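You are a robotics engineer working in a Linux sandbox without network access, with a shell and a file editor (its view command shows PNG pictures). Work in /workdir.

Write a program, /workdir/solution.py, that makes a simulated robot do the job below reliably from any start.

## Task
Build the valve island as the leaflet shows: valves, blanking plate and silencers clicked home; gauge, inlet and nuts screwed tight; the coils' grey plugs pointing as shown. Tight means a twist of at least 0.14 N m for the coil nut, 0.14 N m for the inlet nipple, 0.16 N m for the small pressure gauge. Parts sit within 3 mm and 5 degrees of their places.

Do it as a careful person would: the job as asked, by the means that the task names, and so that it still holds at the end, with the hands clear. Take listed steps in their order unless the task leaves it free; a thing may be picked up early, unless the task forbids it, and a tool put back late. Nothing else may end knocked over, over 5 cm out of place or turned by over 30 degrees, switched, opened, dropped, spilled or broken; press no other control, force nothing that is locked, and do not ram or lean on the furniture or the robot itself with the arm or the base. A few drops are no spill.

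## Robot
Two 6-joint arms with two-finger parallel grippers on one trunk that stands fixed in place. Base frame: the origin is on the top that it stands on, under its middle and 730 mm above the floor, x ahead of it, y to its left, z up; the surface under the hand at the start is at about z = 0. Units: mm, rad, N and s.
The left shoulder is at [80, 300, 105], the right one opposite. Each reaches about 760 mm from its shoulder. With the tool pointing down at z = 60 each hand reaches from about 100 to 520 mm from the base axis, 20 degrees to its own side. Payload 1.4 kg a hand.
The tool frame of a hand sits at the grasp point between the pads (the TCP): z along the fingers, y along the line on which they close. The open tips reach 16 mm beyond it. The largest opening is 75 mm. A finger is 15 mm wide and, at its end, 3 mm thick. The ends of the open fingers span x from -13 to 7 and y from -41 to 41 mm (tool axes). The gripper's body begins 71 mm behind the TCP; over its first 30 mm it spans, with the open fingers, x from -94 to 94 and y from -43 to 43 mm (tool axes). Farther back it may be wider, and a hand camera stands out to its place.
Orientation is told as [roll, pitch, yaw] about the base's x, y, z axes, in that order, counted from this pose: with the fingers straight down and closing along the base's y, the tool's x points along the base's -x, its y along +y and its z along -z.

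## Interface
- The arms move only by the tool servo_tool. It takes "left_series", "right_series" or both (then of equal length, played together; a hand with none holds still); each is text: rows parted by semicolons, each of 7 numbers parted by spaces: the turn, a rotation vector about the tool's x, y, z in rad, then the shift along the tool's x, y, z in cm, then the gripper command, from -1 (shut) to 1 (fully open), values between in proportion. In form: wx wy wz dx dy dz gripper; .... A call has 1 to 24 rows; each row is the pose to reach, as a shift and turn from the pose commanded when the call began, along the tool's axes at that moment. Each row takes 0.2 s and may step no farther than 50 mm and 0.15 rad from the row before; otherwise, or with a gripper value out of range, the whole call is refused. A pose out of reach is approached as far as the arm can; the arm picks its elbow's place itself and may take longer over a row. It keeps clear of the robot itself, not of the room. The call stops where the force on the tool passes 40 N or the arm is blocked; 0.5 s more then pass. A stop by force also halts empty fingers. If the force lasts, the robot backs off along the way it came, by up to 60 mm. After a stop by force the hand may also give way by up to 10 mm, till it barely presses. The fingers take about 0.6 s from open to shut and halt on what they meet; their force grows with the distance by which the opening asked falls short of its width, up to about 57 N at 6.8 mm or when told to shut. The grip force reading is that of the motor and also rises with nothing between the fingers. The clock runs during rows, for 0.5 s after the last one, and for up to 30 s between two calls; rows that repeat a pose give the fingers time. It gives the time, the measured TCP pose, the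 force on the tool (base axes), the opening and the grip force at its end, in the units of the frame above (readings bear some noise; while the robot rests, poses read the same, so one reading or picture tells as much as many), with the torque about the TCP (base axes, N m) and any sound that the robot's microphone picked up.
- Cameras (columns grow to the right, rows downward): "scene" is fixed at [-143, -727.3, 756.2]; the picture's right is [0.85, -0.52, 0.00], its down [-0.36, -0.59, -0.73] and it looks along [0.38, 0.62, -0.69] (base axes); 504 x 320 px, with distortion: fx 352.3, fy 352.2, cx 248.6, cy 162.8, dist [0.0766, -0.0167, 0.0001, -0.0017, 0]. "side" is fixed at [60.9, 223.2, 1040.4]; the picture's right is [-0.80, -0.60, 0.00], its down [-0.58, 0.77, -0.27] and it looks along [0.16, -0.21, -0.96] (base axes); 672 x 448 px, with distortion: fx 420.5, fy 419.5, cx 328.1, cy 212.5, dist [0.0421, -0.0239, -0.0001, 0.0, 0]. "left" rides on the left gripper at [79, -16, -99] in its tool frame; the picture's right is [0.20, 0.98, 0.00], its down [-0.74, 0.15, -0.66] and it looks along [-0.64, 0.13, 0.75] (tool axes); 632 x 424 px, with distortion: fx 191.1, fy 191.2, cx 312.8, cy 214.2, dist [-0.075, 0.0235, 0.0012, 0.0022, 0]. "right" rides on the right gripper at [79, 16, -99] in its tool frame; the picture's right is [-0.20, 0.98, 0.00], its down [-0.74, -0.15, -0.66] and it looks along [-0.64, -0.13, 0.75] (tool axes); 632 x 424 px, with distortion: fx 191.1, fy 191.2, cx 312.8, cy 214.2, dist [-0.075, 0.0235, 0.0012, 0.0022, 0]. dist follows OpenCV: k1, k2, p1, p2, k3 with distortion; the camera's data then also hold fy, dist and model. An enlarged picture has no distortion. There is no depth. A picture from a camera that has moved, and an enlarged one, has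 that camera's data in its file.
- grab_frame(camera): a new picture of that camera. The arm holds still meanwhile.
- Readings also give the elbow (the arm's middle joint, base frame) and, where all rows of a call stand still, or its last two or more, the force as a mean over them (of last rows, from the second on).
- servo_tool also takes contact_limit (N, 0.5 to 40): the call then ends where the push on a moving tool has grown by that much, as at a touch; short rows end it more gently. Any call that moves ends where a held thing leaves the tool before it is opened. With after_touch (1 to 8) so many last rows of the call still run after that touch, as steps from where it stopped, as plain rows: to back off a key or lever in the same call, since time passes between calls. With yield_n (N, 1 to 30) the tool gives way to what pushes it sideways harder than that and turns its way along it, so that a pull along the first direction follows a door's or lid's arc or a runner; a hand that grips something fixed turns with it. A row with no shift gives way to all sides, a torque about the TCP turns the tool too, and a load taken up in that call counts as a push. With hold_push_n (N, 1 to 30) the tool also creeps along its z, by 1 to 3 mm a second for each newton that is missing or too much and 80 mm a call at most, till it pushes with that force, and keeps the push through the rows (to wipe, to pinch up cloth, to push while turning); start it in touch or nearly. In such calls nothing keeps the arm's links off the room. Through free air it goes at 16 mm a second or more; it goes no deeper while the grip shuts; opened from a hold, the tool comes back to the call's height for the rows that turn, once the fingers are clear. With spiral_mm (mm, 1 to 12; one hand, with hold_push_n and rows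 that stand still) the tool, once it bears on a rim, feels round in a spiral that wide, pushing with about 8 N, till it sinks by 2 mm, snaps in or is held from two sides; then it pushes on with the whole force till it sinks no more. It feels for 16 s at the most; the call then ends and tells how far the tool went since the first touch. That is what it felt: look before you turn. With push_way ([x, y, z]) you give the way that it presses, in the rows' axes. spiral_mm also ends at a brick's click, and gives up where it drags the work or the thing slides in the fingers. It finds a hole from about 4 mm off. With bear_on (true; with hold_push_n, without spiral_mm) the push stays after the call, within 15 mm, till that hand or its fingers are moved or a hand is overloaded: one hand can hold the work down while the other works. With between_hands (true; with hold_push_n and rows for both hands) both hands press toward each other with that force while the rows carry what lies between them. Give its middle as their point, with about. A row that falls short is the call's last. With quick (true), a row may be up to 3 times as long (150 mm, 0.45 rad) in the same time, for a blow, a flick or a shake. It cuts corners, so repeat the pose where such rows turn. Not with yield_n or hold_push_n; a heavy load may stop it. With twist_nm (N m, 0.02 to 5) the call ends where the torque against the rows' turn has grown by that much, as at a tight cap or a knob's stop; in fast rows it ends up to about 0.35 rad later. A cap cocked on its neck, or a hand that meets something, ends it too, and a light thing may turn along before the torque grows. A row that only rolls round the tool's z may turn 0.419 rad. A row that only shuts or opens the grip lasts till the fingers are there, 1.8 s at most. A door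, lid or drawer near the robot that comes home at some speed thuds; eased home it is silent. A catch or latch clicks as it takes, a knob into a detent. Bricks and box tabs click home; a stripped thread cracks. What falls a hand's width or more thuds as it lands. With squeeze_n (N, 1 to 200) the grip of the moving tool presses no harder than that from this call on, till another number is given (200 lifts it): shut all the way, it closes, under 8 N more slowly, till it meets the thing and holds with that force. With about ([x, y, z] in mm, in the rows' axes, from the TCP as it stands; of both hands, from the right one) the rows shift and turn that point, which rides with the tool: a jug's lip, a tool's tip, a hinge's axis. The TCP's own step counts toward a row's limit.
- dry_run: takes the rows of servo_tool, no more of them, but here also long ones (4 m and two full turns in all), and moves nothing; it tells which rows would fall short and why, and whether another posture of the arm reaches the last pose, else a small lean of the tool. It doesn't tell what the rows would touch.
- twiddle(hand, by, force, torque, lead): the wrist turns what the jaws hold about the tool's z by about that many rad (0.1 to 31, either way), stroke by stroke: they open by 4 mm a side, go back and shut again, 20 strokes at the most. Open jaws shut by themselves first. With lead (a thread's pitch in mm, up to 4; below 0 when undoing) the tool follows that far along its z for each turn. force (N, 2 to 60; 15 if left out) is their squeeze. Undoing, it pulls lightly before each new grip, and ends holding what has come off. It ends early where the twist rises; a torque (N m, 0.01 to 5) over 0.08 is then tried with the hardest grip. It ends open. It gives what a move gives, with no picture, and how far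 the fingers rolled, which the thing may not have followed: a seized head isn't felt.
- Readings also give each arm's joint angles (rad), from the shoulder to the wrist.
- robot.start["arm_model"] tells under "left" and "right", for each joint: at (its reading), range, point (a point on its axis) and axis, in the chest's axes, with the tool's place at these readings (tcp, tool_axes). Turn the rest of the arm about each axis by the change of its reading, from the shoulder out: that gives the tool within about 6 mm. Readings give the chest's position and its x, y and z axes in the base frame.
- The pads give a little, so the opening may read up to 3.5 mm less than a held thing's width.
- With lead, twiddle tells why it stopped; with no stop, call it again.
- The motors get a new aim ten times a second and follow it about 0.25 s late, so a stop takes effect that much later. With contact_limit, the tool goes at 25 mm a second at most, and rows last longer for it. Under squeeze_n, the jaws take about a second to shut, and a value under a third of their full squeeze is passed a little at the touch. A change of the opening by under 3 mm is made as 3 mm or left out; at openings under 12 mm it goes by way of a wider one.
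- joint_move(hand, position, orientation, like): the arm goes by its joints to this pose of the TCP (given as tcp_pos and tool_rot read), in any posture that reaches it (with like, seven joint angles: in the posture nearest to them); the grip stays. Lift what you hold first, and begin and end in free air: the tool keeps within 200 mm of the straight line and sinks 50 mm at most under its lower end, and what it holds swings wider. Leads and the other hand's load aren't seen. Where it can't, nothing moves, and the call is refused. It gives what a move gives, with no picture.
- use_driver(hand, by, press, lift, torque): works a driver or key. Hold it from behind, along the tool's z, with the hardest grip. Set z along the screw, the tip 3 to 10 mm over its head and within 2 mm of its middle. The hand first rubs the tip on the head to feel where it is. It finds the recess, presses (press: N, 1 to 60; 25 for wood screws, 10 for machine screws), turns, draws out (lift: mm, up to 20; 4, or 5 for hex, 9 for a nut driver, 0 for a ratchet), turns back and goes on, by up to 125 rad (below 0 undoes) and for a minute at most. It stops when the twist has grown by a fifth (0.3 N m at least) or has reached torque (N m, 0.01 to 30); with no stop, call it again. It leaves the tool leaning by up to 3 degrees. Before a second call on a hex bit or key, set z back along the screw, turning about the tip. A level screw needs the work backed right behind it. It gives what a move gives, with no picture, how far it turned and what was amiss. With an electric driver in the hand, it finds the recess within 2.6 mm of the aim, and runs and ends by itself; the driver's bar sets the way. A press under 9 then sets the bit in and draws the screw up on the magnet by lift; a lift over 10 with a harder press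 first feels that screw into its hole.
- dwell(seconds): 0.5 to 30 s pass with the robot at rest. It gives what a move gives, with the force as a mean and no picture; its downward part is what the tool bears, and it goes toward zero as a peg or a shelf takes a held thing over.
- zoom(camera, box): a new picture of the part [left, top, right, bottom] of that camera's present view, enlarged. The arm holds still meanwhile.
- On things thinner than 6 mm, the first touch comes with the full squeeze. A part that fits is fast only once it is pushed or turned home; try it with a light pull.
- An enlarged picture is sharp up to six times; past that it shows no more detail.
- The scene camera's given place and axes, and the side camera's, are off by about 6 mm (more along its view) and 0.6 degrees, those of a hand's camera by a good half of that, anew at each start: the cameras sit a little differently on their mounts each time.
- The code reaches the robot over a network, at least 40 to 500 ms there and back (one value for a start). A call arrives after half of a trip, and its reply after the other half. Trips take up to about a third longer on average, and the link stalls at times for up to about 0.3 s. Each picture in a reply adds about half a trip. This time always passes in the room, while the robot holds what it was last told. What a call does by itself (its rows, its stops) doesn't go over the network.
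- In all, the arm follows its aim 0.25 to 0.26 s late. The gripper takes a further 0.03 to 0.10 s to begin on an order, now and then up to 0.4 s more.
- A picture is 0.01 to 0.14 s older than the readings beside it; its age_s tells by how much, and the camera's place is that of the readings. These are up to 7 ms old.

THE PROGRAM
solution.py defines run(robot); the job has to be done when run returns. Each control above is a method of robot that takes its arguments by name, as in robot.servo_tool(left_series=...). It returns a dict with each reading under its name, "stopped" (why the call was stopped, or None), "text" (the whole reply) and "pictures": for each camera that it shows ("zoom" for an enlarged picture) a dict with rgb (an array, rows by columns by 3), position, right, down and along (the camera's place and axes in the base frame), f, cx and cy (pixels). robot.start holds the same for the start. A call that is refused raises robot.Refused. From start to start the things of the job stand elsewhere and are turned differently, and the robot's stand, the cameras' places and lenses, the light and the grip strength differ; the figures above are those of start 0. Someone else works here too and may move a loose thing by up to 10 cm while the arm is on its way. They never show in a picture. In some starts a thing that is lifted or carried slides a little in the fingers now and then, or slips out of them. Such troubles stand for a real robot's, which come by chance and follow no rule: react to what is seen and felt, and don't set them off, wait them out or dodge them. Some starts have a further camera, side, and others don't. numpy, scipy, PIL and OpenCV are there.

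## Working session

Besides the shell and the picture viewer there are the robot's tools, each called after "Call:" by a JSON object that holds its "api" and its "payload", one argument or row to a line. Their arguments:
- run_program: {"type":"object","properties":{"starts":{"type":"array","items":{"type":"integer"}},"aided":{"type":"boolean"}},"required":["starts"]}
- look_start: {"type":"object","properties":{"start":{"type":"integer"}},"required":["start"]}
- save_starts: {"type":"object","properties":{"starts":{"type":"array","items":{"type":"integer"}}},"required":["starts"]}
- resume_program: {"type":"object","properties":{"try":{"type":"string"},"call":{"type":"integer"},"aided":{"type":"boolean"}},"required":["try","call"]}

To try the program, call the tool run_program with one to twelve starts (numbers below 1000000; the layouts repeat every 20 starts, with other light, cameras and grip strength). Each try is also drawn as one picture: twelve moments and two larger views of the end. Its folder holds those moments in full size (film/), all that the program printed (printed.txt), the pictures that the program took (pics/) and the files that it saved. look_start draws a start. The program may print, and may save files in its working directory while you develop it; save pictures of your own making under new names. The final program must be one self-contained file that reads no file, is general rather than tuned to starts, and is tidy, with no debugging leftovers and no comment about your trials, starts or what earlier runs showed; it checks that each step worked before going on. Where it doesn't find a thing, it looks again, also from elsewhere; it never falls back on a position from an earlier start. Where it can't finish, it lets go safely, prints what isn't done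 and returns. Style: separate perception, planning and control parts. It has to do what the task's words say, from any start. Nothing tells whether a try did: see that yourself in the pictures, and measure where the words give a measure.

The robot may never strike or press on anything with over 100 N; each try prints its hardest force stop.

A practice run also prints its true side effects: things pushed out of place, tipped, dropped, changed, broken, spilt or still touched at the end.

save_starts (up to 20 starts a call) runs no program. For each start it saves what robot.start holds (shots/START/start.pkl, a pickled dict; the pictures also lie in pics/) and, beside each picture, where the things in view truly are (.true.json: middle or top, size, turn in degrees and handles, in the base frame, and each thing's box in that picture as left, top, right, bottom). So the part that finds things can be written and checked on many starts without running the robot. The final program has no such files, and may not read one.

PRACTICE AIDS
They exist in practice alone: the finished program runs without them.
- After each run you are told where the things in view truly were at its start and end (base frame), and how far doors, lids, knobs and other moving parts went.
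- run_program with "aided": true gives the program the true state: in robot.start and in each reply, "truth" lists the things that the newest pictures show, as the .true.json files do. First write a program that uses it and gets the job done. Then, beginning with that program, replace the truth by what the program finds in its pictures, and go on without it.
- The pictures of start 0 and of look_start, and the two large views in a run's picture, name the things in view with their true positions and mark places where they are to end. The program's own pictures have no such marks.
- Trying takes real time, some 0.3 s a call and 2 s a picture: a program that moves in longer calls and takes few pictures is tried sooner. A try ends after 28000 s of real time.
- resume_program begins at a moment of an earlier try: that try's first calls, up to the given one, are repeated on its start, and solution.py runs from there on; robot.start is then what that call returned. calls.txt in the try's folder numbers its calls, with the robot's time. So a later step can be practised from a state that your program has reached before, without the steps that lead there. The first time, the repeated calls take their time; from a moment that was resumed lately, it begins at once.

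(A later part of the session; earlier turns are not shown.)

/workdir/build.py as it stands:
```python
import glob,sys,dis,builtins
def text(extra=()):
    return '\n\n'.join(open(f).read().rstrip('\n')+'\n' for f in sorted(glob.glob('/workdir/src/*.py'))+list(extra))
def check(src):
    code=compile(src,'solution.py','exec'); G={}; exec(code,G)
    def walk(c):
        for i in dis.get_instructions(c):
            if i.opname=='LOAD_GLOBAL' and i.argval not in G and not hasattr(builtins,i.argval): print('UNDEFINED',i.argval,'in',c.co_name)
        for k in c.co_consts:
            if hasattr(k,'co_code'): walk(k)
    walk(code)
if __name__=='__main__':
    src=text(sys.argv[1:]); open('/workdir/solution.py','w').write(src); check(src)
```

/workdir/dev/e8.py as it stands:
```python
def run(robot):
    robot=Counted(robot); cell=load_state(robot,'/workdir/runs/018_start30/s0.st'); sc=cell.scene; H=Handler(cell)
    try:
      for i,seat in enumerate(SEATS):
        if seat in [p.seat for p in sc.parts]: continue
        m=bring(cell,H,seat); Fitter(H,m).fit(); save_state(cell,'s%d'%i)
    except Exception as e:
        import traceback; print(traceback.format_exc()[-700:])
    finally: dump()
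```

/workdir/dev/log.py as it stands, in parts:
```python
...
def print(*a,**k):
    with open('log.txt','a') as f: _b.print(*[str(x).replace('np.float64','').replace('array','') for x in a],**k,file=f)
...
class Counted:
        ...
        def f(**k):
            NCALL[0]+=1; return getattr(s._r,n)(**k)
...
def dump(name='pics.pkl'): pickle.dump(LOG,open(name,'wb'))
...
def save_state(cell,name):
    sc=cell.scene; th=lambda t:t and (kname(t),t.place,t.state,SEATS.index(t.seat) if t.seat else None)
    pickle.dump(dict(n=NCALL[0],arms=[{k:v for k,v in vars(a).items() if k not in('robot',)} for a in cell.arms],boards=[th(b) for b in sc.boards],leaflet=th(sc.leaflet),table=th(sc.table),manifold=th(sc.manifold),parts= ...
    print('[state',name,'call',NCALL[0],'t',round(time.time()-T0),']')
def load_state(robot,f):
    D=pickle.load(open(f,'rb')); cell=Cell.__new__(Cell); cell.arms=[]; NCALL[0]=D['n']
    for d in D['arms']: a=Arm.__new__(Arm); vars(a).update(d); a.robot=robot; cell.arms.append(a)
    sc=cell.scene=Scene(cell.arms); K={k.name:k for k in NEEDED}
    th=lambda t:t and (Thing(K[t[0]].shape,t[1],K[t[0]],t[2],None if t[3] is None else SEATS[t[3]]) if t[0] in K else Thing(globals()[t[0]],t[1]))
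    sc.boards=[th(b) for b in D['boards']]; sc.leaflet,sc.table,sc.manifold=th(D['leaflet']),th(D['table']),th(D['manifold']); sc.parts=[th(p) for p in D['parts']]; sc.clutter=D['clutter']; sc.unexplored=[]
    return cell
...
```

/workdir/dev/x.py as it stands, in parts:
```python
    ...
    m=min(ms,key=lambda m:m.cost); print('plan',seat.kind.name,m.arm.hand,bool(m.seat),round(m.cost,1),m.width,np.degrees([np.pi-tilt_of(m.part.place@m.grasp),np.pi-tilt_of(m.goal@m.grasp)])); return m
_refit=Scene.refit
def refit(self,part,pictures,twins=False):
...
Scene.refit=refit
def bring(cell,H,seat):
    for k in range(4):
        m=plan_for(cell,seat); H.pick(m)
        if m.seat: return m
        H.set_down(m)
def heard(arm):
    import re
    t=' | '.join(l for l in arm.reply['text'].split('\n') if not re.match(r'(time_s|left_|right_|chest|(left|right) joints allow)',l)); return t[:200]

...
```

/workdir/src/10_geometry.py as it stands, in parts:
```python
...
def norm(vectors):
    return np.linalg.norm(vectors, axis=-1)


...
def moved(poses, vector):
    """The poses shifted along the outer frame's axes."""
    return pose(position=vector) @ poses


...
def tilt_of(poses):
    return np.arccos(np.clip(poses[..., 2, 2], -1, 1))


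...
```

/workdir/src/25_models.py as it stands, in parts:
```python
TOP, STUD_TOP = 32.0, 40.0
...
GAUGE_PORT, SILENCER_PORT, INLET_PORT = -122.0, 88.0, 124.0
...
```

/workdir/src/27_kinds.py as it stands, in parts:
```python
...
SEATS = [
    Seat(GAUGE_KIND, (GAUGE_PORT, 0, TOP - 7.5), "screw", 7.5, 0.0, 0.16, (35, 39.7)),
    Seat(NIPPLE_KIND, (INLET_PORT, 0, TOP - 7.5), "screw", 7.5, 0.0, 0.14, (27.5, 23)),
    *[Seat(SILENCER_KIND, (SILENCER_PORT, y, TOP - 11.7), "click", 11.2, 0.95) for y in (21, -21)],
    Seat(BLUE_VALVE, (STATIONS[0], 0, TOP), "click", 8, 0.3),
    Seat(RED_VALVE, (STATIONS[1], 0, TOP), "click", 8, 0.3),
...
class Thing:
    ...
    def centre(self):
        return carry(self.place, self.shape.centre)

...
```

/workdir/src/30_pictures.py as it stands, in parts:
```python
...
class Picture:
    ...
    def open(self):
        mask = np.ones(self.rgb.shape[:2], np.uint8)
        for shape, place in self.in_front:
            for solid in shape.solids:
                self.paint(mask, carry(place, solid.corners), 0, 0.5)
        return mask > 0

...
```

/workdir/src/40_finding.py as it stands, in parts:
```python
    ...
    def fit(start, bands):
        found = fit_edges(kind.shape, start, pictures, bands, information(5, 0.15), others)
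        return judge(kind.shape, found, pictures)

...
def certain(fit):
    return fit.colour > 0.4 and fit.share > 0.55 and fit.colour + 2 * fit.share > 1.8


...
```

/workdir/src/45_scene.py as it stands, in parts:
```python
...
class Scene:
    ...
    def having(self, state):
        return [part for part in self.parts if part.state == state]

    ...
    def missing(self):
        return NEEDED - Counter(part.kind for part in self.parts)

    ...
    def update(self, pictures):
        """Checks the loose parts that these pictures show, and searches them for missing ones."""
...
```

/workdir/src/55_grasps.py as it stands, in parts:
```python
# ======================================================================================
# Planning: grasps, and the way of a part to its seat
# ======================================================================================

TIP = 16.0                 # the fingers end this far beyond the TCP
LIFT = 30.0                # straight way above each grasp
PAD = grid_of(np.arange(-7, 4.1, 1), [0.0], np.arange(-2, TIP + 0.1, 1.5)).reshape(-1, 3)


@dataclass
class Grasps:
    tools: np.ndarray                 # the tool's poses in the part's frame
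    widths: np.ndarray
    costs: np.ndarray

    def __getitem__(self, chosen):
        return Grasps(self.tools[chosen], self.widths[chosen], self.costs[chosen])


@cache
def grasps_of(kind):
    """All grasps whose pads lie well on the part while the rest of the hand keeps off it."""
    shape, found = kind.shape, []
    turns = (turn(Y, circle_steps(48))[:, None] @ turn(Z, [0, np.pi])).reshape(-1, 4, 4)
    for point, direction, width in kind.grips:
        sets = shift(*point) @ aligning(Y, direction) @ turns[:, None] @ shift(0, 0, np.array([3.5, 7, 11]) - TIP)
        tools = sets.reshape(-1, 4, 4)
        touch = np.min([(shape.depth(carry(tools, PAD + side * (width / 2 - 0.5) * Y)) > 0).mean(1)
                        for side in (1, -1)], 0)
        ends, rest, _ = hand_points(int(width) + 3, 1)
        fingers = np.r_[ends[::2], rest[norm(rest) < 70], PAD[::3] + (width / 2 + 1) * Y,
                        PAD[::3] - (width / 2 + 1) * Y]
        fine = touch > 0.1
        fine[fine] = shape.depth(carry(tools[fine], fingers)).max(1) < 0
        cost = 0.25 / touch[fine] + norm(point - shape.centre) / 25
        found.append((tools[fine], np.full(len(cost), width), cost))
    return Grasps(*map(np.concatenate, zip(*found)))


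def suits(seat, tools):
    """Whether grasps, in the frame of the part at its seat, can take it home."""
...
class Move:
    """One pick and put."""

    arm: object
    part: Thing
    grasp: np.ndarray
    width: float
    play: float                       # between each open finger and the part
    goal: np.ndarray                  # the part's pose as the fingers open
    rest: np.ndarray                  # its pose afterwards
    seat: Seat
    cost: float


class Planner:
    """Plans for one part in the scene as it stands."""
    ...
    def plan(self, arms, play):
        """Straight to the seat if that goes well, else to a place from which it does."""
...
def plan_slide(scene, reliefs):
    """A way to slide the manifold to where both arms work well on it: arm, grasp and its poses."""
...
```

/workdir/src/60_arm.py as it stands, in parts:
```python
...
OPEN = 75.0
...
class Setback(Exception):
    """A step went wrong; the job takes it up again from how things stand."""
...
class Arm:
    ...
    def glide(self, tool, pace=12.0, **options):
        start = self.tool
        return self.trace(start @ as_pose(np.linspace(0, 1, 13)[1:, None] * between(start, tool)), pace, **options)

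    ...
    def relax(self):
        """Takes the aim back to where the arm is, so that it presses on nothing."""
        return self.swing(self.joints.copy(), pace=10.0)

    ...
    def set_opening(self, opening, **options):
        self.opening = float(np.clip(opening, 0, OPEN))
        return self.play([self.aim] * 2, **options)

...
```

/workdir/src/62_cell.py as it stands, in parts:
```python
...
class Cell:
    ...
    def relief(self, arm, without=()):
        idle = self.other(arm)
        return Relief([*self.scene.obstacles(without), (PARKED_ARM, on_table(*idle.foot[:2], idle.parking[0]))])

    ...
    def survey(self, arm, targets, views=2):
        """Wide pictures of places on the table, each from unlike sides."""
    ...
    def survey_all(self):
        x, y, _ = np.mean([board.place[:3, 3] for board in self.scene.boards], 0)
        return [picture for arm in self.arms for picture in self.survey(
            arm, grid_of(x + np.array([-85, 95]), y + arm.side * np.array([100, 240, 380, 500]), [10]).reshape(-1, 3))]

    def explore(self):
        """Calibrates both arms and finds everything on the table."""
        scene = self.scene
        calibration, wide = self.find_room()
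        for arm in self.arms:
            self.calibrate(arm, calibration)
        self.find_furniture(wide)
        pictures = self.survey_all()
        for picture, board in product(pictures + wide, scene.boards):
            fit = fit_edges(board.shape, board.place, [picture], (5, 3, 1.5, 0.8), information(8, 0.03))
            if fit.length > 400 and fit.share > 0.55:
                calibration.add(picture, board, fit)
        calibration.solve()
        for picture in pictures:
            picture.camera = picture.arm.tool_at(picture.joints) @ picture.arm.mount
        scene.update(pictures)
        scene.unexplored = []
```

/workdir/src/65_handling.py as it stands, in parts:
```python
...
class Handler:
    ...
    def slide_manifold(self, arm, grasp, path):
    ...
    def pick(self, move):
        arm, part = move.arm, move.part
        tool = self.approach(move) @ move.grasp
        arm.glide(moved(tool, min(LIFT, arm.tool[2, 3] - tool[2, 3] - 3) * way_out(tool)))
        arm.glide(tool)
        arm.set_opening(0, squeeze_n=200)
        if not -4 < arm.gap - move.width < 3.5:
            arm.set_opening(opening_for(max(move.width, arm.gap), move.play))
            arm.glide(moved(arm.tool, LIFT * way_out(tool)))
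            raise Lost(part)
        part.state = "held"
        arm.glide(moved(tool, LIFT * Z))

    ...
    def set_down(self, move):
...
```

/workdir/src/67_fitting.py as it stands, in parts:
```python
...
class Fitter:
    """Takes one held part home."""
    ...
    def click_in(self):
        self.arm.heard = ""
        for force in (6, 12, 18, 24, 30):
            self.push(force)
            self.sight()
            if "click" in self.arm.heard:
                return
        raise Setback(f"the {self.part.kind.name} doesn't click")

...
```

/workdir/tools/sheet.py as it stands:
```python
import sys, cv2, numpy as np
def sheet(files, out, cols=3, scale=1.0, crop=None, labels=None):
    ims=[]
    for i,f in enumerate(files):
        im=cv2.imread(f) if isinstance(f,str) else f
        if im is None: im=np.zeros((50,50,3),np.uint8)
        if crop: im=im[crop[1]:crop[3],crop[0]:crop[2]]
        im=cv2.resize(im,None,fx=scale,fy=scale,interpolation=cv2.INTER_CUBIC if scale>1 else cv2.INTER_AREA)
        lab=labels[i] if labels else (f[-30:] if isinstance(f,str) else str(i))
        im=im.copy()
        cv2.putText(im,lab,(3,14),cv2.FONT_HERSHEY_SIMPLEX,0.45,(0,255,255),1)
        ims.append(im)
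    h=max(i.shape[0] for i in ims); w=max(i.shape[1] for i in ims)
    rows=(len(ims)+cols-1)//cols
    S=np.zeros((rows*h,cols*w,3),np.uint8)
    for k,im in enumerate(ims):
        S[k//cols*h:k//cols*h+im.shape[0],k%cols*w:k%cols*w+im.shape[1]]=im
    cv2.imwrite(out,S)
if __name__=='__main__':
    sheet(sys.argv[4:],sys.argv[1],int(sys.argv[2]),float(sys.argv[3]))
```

Call:
{"api": "resume_program", "payload": {
  "try": "runs/018_start30",
  "call": 238
}}

```text
start 30: the program ran to its end; ended at 814 s after 196 calls; force stops 0; side effects: vi silencer2 is still touched; picture: runs/021_start30/film.png
truly, at the start (base frame, mm): valve manifold middle [232.0, 6.0, 20.0], turned 139.0 degrees; solenoid coil middle [404.0, 426.0, 23.0], turned -50.0 degrees; solenoid coil middle [361.0, 363.0, 23.0], turned -162.0 degrees; solenoid coil middle [443.0, 278.0, 23.0], turned 3.0 degrees; blue valve middle [247.0, 237.0, 22.0], turned 166.0 degrees; coil nut middle [252.0, -191.0, 10.0], turned -171.0 degrees; red valve middle [205.0, 434.0, 22.0], turned 90.0 degrees; green valve middle [273.0, 310.0, 43.0], turned -90.0 degrees; coil nut middle [339.0, -393.0, 15.0], turned -5.0 degrees; blanking plate middle [443.0, -260.0, 17.0], turned -124.0 degrees; silencer middle [450.0, -414.0, 17.0], turned 82.0 degrees; silencer middle [422.0, -208.0, 17.0], turned 172.0 degrees; inlet nipple middle [338.0, -235.0, 19.0], turned -5.0 degrees; small pressure gauge middle [286.0, -390.0, 27.0], turned 174.0 degrees; valve board middle [318.0, 310.0, 10.0], turned -90.0 degrees; fittings board middle [323.0, -324.0, 13.0], turned -84.0 degrees
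truly, at the end (base frame, mm): valve manifold middle [217.0, 20.0, 20.0], turned 146.0 degrees; solenoid coil middle [404.0, 426.0, 23.0], turned -50.0 degrees; solenoid coil middle [361.0, 363.0, 23.0], turned -162.0 degrees; solenoid coil middle [443.0, 278.0, 23.0], turned 3.0 degrees; blue valve middle [247.0, 237.0, 22.0], turned 166.0 degrees; coil nut middle [252.0, -191.0, 10.0], turned -171.0 degrees; red valve middle [205.0, 434.0, 22.0], turned 90.0 degrees; coil nut middle [211.0, -161.0, 6.0], turned -68.0 degrees; green valve middle [273.0, 310.0, 43.0], turned -90.0 degrees; coil nut middle [339.0, -393.0, 15.0], turned -5.0 degrees; blanking plate middle [443.0, -260.0, 17.0], turned -124.0 degrees; silencer middle [450.0, -414.0, 17.0], turned 82.0 degrees; silencer middle [132.0, 53.0, 45.0], turned -24.0 degrees; inlet nipple middle [115.0, 90.0, 45.0], turned -34.0 degrees; small pressure gauge middle [318.0, -49.0, 42.0], turned -10.0 degrees; valve board middle [318.0, 310.0, 10.0], turned -90.0 degrees
```

```bash
cd /workdir && cat $(ls -d runs/0* | tail -1)/log.txt
```

```text
plan inlet nipple right False 10.0 11.3 [52.38 37.5 ]
  refit 0.89 0.8 [ 0.51 -1.41 -3.  ] up -3.5 3.4
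  held 0.77 [-2.47 -0.27 -1.63] [-0.61 -0.24 -0.28]
plan inlet nipple right True 3.6 11.3 [0.  0.3]
  refit 0.85 1.0 [-1.02 -4.43 -1.18] up -1.2 4.8
  held 0.77 [-0.63 -0.17 -1.1 ] [-0.11  0.07  0.22]
 sight [-3.61 -3.12 21.56] lean [0.48 0.22] | reckoned [-0.86 -1.5  22.5 ] force [-0.3  0.4  0.3]
 sight [-0.18 -0.08  4.61] lean [-0.46 -0.49] | reckoned [-0.16 -0.46  4.13] force [0.9 1.9 5.6]
  run_down 0.8:0.04 1.1:-0.01 1.1:0.09 1.1:0.01 1.1:0.02 1.1:0.06 1.1:-0.01 1.1:0.03 1.1:0.01 1.2:-0.01 1.2:0.01 1.1:0.02 1.2:0.00 1.1:-0.01 1.2:0.07 1.2:0.03 1.2:0.04 1.2:0.04 1.2:0.01 1.2:0.03 1.2:-0.03 1.2:0.07 1.2:0.11 1.2:0.15 gap 11.0
  tighten 0.1:0.31 0.1:0.56 gap 20.1
  refit 0.81 0.84 [ 0.32  0.11 -0.82] up -8.0 0.9
[state s1 call 393 t 177 ]
plan silencer right False 9.1 14.85 [0.46 0.  ]
  refit 0.9 0.93 [1.   0.6  0.04] up -0.6 1.2
  held 0.78 [-0.81 -0.07 -1.14] [-0.02  0.29 -0.17]
plan silencer right True 5.5 14.85 [52.5  38.03]
  refit 0.86 0.5 [-4.03  3.29 -0.16] up -0.2 5.2
 sight [ 0.45 -0.04 27.1 ] lean [-0.02  0.93] | reckoned [-0.17 -1.1  25.76] force [-0.2 -0.9  0.1]
 sight [ 2.    1.04 12.75] lean [-1.22 -0.2 ] | reckoned [ 2.09  1.14 12.28] force [ 2.1 -1.8  6.4]
 sight [1.05 0.5  4.12] lean [-0.72 -0.52] | reckoned [1.2  0.57 4.25] force [0. 0. 1.]
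  push 6 
 sight [1.45 0.51 3.1 ] lean [-0.64 -0.3 ] | reckoned [0.32 0.84 1.67] force [0.8 1.4 6.8]
  push 12 
 sight [1.38 0.55 2.81] lean [-0.31 -0.14] | reckoned [0.87 1.24 1.86] force [ 0.6  0.5 12. ]
  push 18 heard: snap
 sight [1.23 0.31 2.06] lean [-0.31 -0.15] | reckoned [0.97 1.04 0.67] force [ 1.1 -0.8 16.4]
  push 24 
 sight [1.2  0.17 2.06] lean [-0.23 -0.03] | reckoned [ 0.49  2.63 -0.26] force [ 2.3 -1.  24.4]
  push 30 
 sight [1.2  0.07 2.21] lean [-0.29  0.16] | reckoned [ 0.77  1.65 -1.96] force [ 1.1  1.2 27.8]
Traceback (most recent call last):
  File "solution.py", line 2540, in run
    m=bring(cell,H,seat); Fitter(H,m).fit(); save_state(cell,'s%d'%i)
                          ~~~~~~~~~~~~~~~^^
  File "solution.py", line 2408, in fit
    {"screw": self.screw_in, "click": self.click_in, "slide": self.slide_on}[self.seat.way]()
    ~~~~~~~~~~~~~~~~~~~~~~~~~~~~~~~~~~~~~~~~~~~~~~~~~~~~~~~~~~~~~~~~~~~~~~~~~~~~~~~~~~~~~~~^^
  File "solution.py", line 2331, in click_in
    raise Setback(f"the {self.part.kind.name} doesn't click")
<run_path>.Setback: the silencer doesn't click
```

```bash
cd /workdir && ls runs/021_start30/s | tr '\n' ' '; python tools/sheet.py /tmp/a.png 2 1.2 $(ls runs/021_start30/s/*_sight.jpg | tail -7 | sed -n '1p;7p') $(ls runs/021_start30/s/*_refit.jpg | tail -3| sed -n '1p;3p')
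```

```text
0242_refit.jpg 0256_refit.jpg 0263_sight.jpg 0266_sight.jpg 0393_refit.jpg 0393_sight.jpg 0397_refit.jpg 0411_refit.jpg 0417_sight.jpg 0420_sight.jpg 0424_sight.jpg 0426_sight.jpg 0428_sight.jpg 0430_sight.jpg 0432_sight.jpg 0434_sight.jpg 
```

View /tmp/a.png

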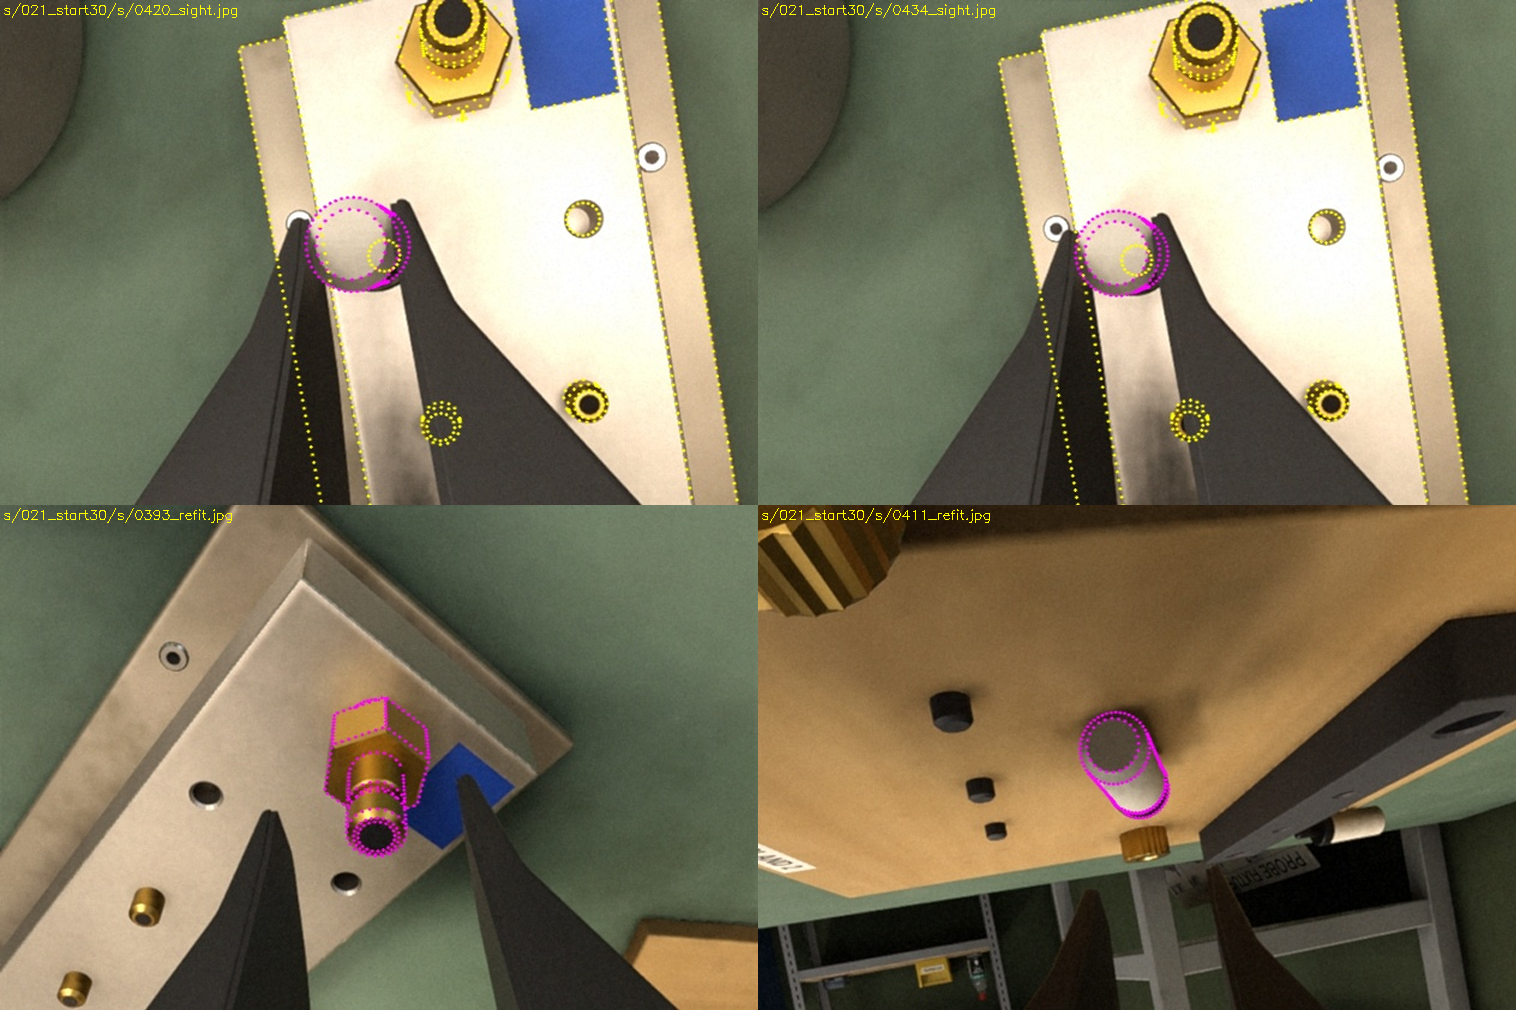

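```bash
cd /workdir && python - <<'E'
p='src/67_fitting.py'; s=open(p).read()
s=s.replace('''            if "click" in self.arm.heard:''','''            if "click" in self.arm.heard or "snap" in self.arm.heard:''')
open(p,'w').write(s)
p='src/27_kinds.py'; s=open(p).read()
s=s.replace('(INLET_PORT, 0, TOP - 7.5), "screw", 7.5,','(INLET_PORT, 0, TOP - 8), "screw", 8,')
open(p,'w').write(s)
E
sed -i "s#runs/018_start30/s0.st#runs/021_start30/s1.st#" dev/e8.py; python build.py dev/log.py dev/x.py dev/e8.py
```

```text
(no output)
```

Call:
{"api": "resume_program", "payload": {
  "try": "runs/021_start30",
  "call": 393
}}

```text
start 30: the program ran to its end; ended at 856 s after 63 calls; force stops 0; side effects: none; picture: runs/022_start30/film.png
truly, at the start (base frame, mm): valve manifold middle [232.0, 6.0, 20.0], turned 139.0 degrees; solenoid coil middle [404.0, 426.0, 23.0], turned -50.0 degrees; solenoid coil middle [361.0, 363.0, 23.0], turned -162.0 degrees; solenoid coil middle [443.0, 278.0, 23.0], turned 3.0 degrees; blue valve middle [247.0, 237.0, 22.0], turned 166.0 degrees; coil nut middle [252.0, -191.0, 10.0], turned -171.0 degrees; red valve middle [205.0, 434.0, 22.0], turned 90.0 degrees; green valve middle [273.0, 310.0, 43.0], turned -90.0 degrees; coil nut middle [339.0, -393.0, 15.0], turned -5.0 degrees; blanking plate middle [443.0, -260.0, 17.0], turned -124.0 degrees; silencer middle [450.0, -414.0, 17.0], turned 82.0 degrees; silencer middle [422.0, -208.0, 17.0], turned 172.0 degrees; inlet nipple middle [338.0, -235.0, 19.0], turned -5.0 degrees; small pressure gauge middle [286.0, -390.0, 27.0], turned 174.0 degrees; valve board middle [318.0, 310.0, 10.0], turned -90.0 degrees; fittings board middle [323.0, -324.0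, 13.0], turned -84.0 degrees
truly, at the end (base frame, mm): valve manifold middle [217.0, 20.0, 20.0], turned 146.0 degrees; solenoid coil middle [404.0, 426.0, 23.0], turned -50.0 degrees; solenoid coil middle [361.0, 363.0, 23.0], turned -162.0 degrees; solenoid coil middle [443.0, 278.0, 23.0], turned 3.0 degrees; blue valve middle [247.0, 237.0, 22.0], turned 166.0 degrees; coil nut middle [252.0, -191.0, 10.0], turned -171.0 degrees; red valve middle [205.0, 434.0, 22.0], turned 90.0 degrees; coil nut middle [211.0, -161.0, 6.0], turned -68.0 degrees; green valve middle [273.0, 310.0, 43.0], turned -90.0 degrees; coil nut middle [339.0, -393.0, 15.0], turned -5.0 degrees; blanking plate middle [443.0, -260.0, 17.0], turned -124.0 degrees; silencer middle [304.0, -279.0, 17.0], turned -163.0 degrees; silencer middle [133.0, 52.0, 45.0], turned -25.0 degrees; inlet nipple middle [115.0, 90.0, 45.0], turned -34.0 degrees; fittings board middle [323.0, -324.0, 13.0], turned -84.0 degrees; valve board middle [318.0, 310.0, 10.0], turned -90.0 degrees
```

```bash
cd /workdir && cat $(ls -d runs/0* | tail -1)/log.txt
```

```text
plan silencer right False 8.6 14.85 [0.46 0.  ]
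  refit 0.89 0.92 [1.08 0.31 0.3 ] up -0.3 1.2
  held 0.8 [-0.9  -0.1  -0.88] [-0.03  0.4   0.17]
plan silencer right True 5.0 14.85 [52.5  38.03]
  refit 0.87 0.47 [-4.36  3.2  -0.24] up -0.2 5.4
  held 0.81 [-2.52  0.11 -0.25] [-0.05 -0.45 -0.11]
 sight [-1.55 -0.32 26.04] lean [0.33 1.17] | reckoned [-0.05 -1.49 25.43] force [0.  0.5 0.7]
 sight [ 0.7   0.32 13.26] lean [-0.83 -0.05] | reckoned [ 1.05  0.62 12.89] force [ 2.5 -2.5  6.9]
 sight [ 0.8   0.3  13.34] lean [-0.88 -0.06] | reckoned [ 0.94  0.49 12.76] force [ 1.6 -2.5  6.2]
 sight [-0.28  0.44  3.27] lean [-0.04 -0.09] | reckoned [-0.5   0.57  3.35] force [0.7 0.4 3. ]
  push 6 
 sight [-0.27  0.42  3.22] lean [ 0.02 -0.02] | reckoned [-1.15  1.05  1.73] force [ 0.1 -0.1  6. ]
  push 12 
 sight [-0.24  0.43  2.99] lean [-0.02 -0.16] | reckoned [-0.47  1.01  1.83] force [ 1.1 -1.3 12.3]
  push 18 heard: snap
 sight [-0.49  0.2   1.95] lean [ 0.11 -0.12] | reckoned [-0.98  1.3   1.05] force [ 0.4 -0.2 18.2]
  refit 0.81 0.1 [0.28 0.21 2.42] up -8.6 2.5
[state s2 call 438 t 196 ]
plan silencer right False 10.0 14.85 [0.6 0. ]
  refit 0.92 0.96 [-1.56 -1.92  1.51] up 1.0 2.9
  held 0.84 [-1.71  0.08 -1.27] [ 0.06 -1.5  -0.06]
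plan silencer right True 6.0 14.85 [52.5  38.16]
  refit 0.87 0.44 [-5.48  3.84 -0.19] up -0.2 6.7
Traceback (most recent call last):
  File "solution.py", line 2540, in run
    m=bring(cell,H,seat); Fitter(H,m).fit(); save_state(cell,'s%d'%i)
  File "solution.py", line 2487, in bring
    m=plan_for(cell,seat); H.pick(m)
                           ~~~~~~^^^
  File "solution.py", line 2196, in pick
    tool = self.approach(move) @ move.grasp
           ~~~~~~~~~~~~~^^^^^^
  File "solution.py", line 2191, in approach
    raise Setback(f"the {part.kind.name} lies otherwise than thought")
<run_path>.Setback: the silencer lies otherwise than thought
```

```bash
cd /workdir && python - <<'E'
p='src/40_finding.py'; s=open(p).read()
s=s.replace("return fit.colour > 0.4 and fit.share > 0.55 and","return fit.colour > 0.15 and fit.share > 0.55 and")
open(p,'w').write(s)
open('src/70_job.py','w').write('''# ======================================================================================
# The job
# ======================================================================================

class Job:
    def __init__(self, cell):
        self.cell, self.scene, self.handler = cell, cell.scene, Handler(cell)

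    def berth_manifold(self):
        """Slides the manifold to where both arms work well on it."""
        for _ in range(3):
            slide = plan_slide(self.scene, {arm: self.cell.relief(arm, [self.scene.manifold]) for arm in self.cell.arms})
            if not slide:
                return
            with suppress(Setback):
                self.handler.slide_manifold(*slide)

    def next_move(self, seat):
        """The best move for any loose part of the seat's kind."""
        moves = []
        for part in self.scene.having("loose"):
            if part.kind is seat.kind:
                planner = Planner(self.scene, part, seat, {arm: self.cell.relief(arm, [part]) for arm in self.cell.arms})
                moves.append(planner.plan(self.cell.arms, 5.0) or planner.plan(self.cell.arms, 3.0))
        return min(filter(None, moves), key=lambda move: move.cost, default=None)

    def fill(self, seat):
        """Moves a part until it is home in the seat; takes each setback up from how things stand."""
        for _ in range(12):
            if self.scene.missing()[seat.kind]:
                self.cell.search()
            move = self.next_move(seat)
            if move is None:
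                raise Setback(f"there is no way to take the {seat.kind.name}")
            try:
                self.handler.pick(move)
                if move.seat:
                    return Fitter(self.handler, move).fit()
                self.handler.set_down(move)
            except Setback as setback:
                print(f"{seat.kind.name}: {setback}")
                self.handler.recover(move, setback)
        raise Setback(f"the {seat.kind.name} won't go in")

    def build(self):
        for seat in SEATS:
            if seat not in [part.seat for part in self.scene.parts]:
                self.fill(seat)
''')
p='src/65_handling.py'; s=open(p).read()
s+='''
    def recover(self, move, setback):
        """Puts a held part back where it came from, and looks again for what is not where it was."""
        arm, part = move.arm, move.part
        if part.state == "held" and not isinstance(setback, Lost):
            arm.relax()
            arm.glide(moved(arm.tool, LIFT * Z))
            move.goal = move.rest = move.origin
            self.set_down(move)
        if isinstance(setback, Lost):
            self.scene.parts.remove(part)
            arm.set_opening(OPEN)
            self.cell.search([part.centre])
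'''
s=s.replace('''        part.state = "held"
''','''        part.state, move.origin = "held", part.place
''')
open(p,'w').write(s)
p='src/55_grasps.py'; s=open(p).read()
s=s.replace('''    cost: float

''','''    cost: float
    origin: np.ndarray = None         # its pose before

''')
open(p,'w').write(s)
p='src/62_cell.py'; s=open(p).read()
s=s.replace('''    def explore(self):''','''    def search(self, spots=()):
        """Looks for missing parts round these spots, then everywhere."""
        for spot in spots:
            arm = min(self.arms, key=lambda arm: norm(arm.foot - spot))
            self.scene.update(self.survey(arm, [spot * [1, 1, 0] + 10 * Z], 5))
            if not self.scene.missing():
                return
        self.scene.update(self.survey_all())

    def explore(self):''')
open(p,'w').write(s)
s=open('dev/x.py').read()
s=s[s.index("_refit=Scene.refit"):s.index("def bring")]+s[s.index("def heard"):]+'''
_nm=Job.next_move
def nm(self,seat):
    t=time.time(); m=_nm(self,seat)
    if m: print('plan',seat.kind.name,m.arm.hand,'SEAT' if m.seat else 'stage %s'%m.rest[:3,3].round(),round(m.cost,1),m.width,np.degrees([np.pi-tilt_of(m.part.place@m.grasp),np.pi-tilt_of(m.goal@m.grasp)]).round(),m.part.centre.round(),'t%.0f'%(time.time()-t))
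    return m
Job.next_move=nm
_fill=Job.fill
def fill(self,seat):
    _fill(self,seat); save_state(self.cell,'s%d'%SEATS.index(seat))
Job.fill=fill
def guarded(f):
    try: f()
    except Exception as e:
        import traceback; print(traceback.format_exc()[-600:])
    finally: dump()
'''
open('dev/x.py','w').write(s)
open('dev/e8.py','w').write('''def run(robot):
    robot=Counted(robot); cell=load_state(robot,open('/workdir/dev/state.txt').read().strip()); guarded(Job(cell).build)
''')
E
cat > dev/res.sh <<'E'
# usage: res.sh 022_start30 s2   -> builds the resume program and tells the call number
echo /workdir/runs/$1/$2.st > /workdir/dev/state.txt; cd /workdir; python build.py dev/log.py dev/x.py dev/e8.py; grep "state $2 " runs/$1/log.txt | tail -1
E
bash dev/res.sh 022_start30 s2
```

```text
[state s2 call 438 t 196 ]
```

Call:
{"api": "resume_program", "payload": {
  "try": "runs/022_start30",
  "call": 438
}}

```text
start 30: the program ran to its end; ended at 1968 s after 730 calls; force stops 0; side effects: vi nut2 is still touched; picture: runs/023_start30/film.png
truly, at the start (base frame, mm): valve manifold middle [232.0, 6.0, 20.0], turned 139.0 degrees; solenoid coil middle [404.0, 426.0, 23.0], turned -50.0 degrees; solenoid coil middle [361.0, 363.0, 23.0], turned -162.0 degrees; solenoid coil middle [443.0, 278.0, 23.0], turned 3.0 degrees; blue valve middle [247.0, 237.0, 22.0], turned 166.0 degrees; coil nut middle [252.0, -191.0, 10.0], turned -171.0 degrees; red valve middle [205.0, 434.0, 22.0], turned 90.0 degrees; green valve middle [273.0, 310.0, 43.0], turned -90.0 degrees; coil nut middle [339.0, -393.0, 15.0], turned -5.0 degrees; blanking plate middle [443.0, -260.0, 17.0], turned -124.0 degrees; silencer middle [450.0, -414.0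, 17.0], turned 82.0 degrees; silencer middle [422.0, -208.0, 17.0], turned 172.0 degrees; inlet nipple middle [338.0, -235.0, 19.0], turned -5.0 degrees; small pressure gauge middle [286.0, -390.0, 27.0], turned 174.0 degrees; valve board middle [318.0, 310.0, 10.0], turned -90.0 degrees; fittings board middle [323.0, -324.0, 13.0], turned -84.0 degrees
truly, at the end (base frame, mm): valve manifold middle [194.0, -23.0, 20.0], turned 125.0 degrees; solenoid coil middle [195.0, -62.0, 76.0], turned 123.0 degrees; solenoid coil middle [219.0, -97.0, 76.0], turned 125.0 degrees; solenoid coil middle [147.0, 6.0, 76.0], turned 126.0 degrees; blue valve middle [238.0, -84.0, 66.0], turned 125.0 degrees; coil nut middle [252.0, -191.0, 10.0], turned -171.0 degrees; red valve middle [213.0, -50.0, 66.0], turned 126.0 degrees; coil nut middle [226.0, -92.0, 98.0], turned -37.0 degrees; green valve middle [165.0, 19.0, 66.0], turned 125.0 degrees; coil nut middle [339.0, -393.0, 15.0], turned -5.0 degrees; blanking plate middle [189.0, -16.0, 40.0], turned -55.0 degrees; silencer middle [161.0, 61.0, 45.0], turned -70.0 degrees; silencer middle [127.0, 37.0, 45.0], turned -46.0 degrees; inlet nipple middle [123.0, 78.0, 45.0], turned -55.0 degrees; small pressure gauge middle [265.0, -123.0, 42.0], turned -30.0 degrees; valve board middle [318.0, 310.0, 10.0], turned -90.0 degrees
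```

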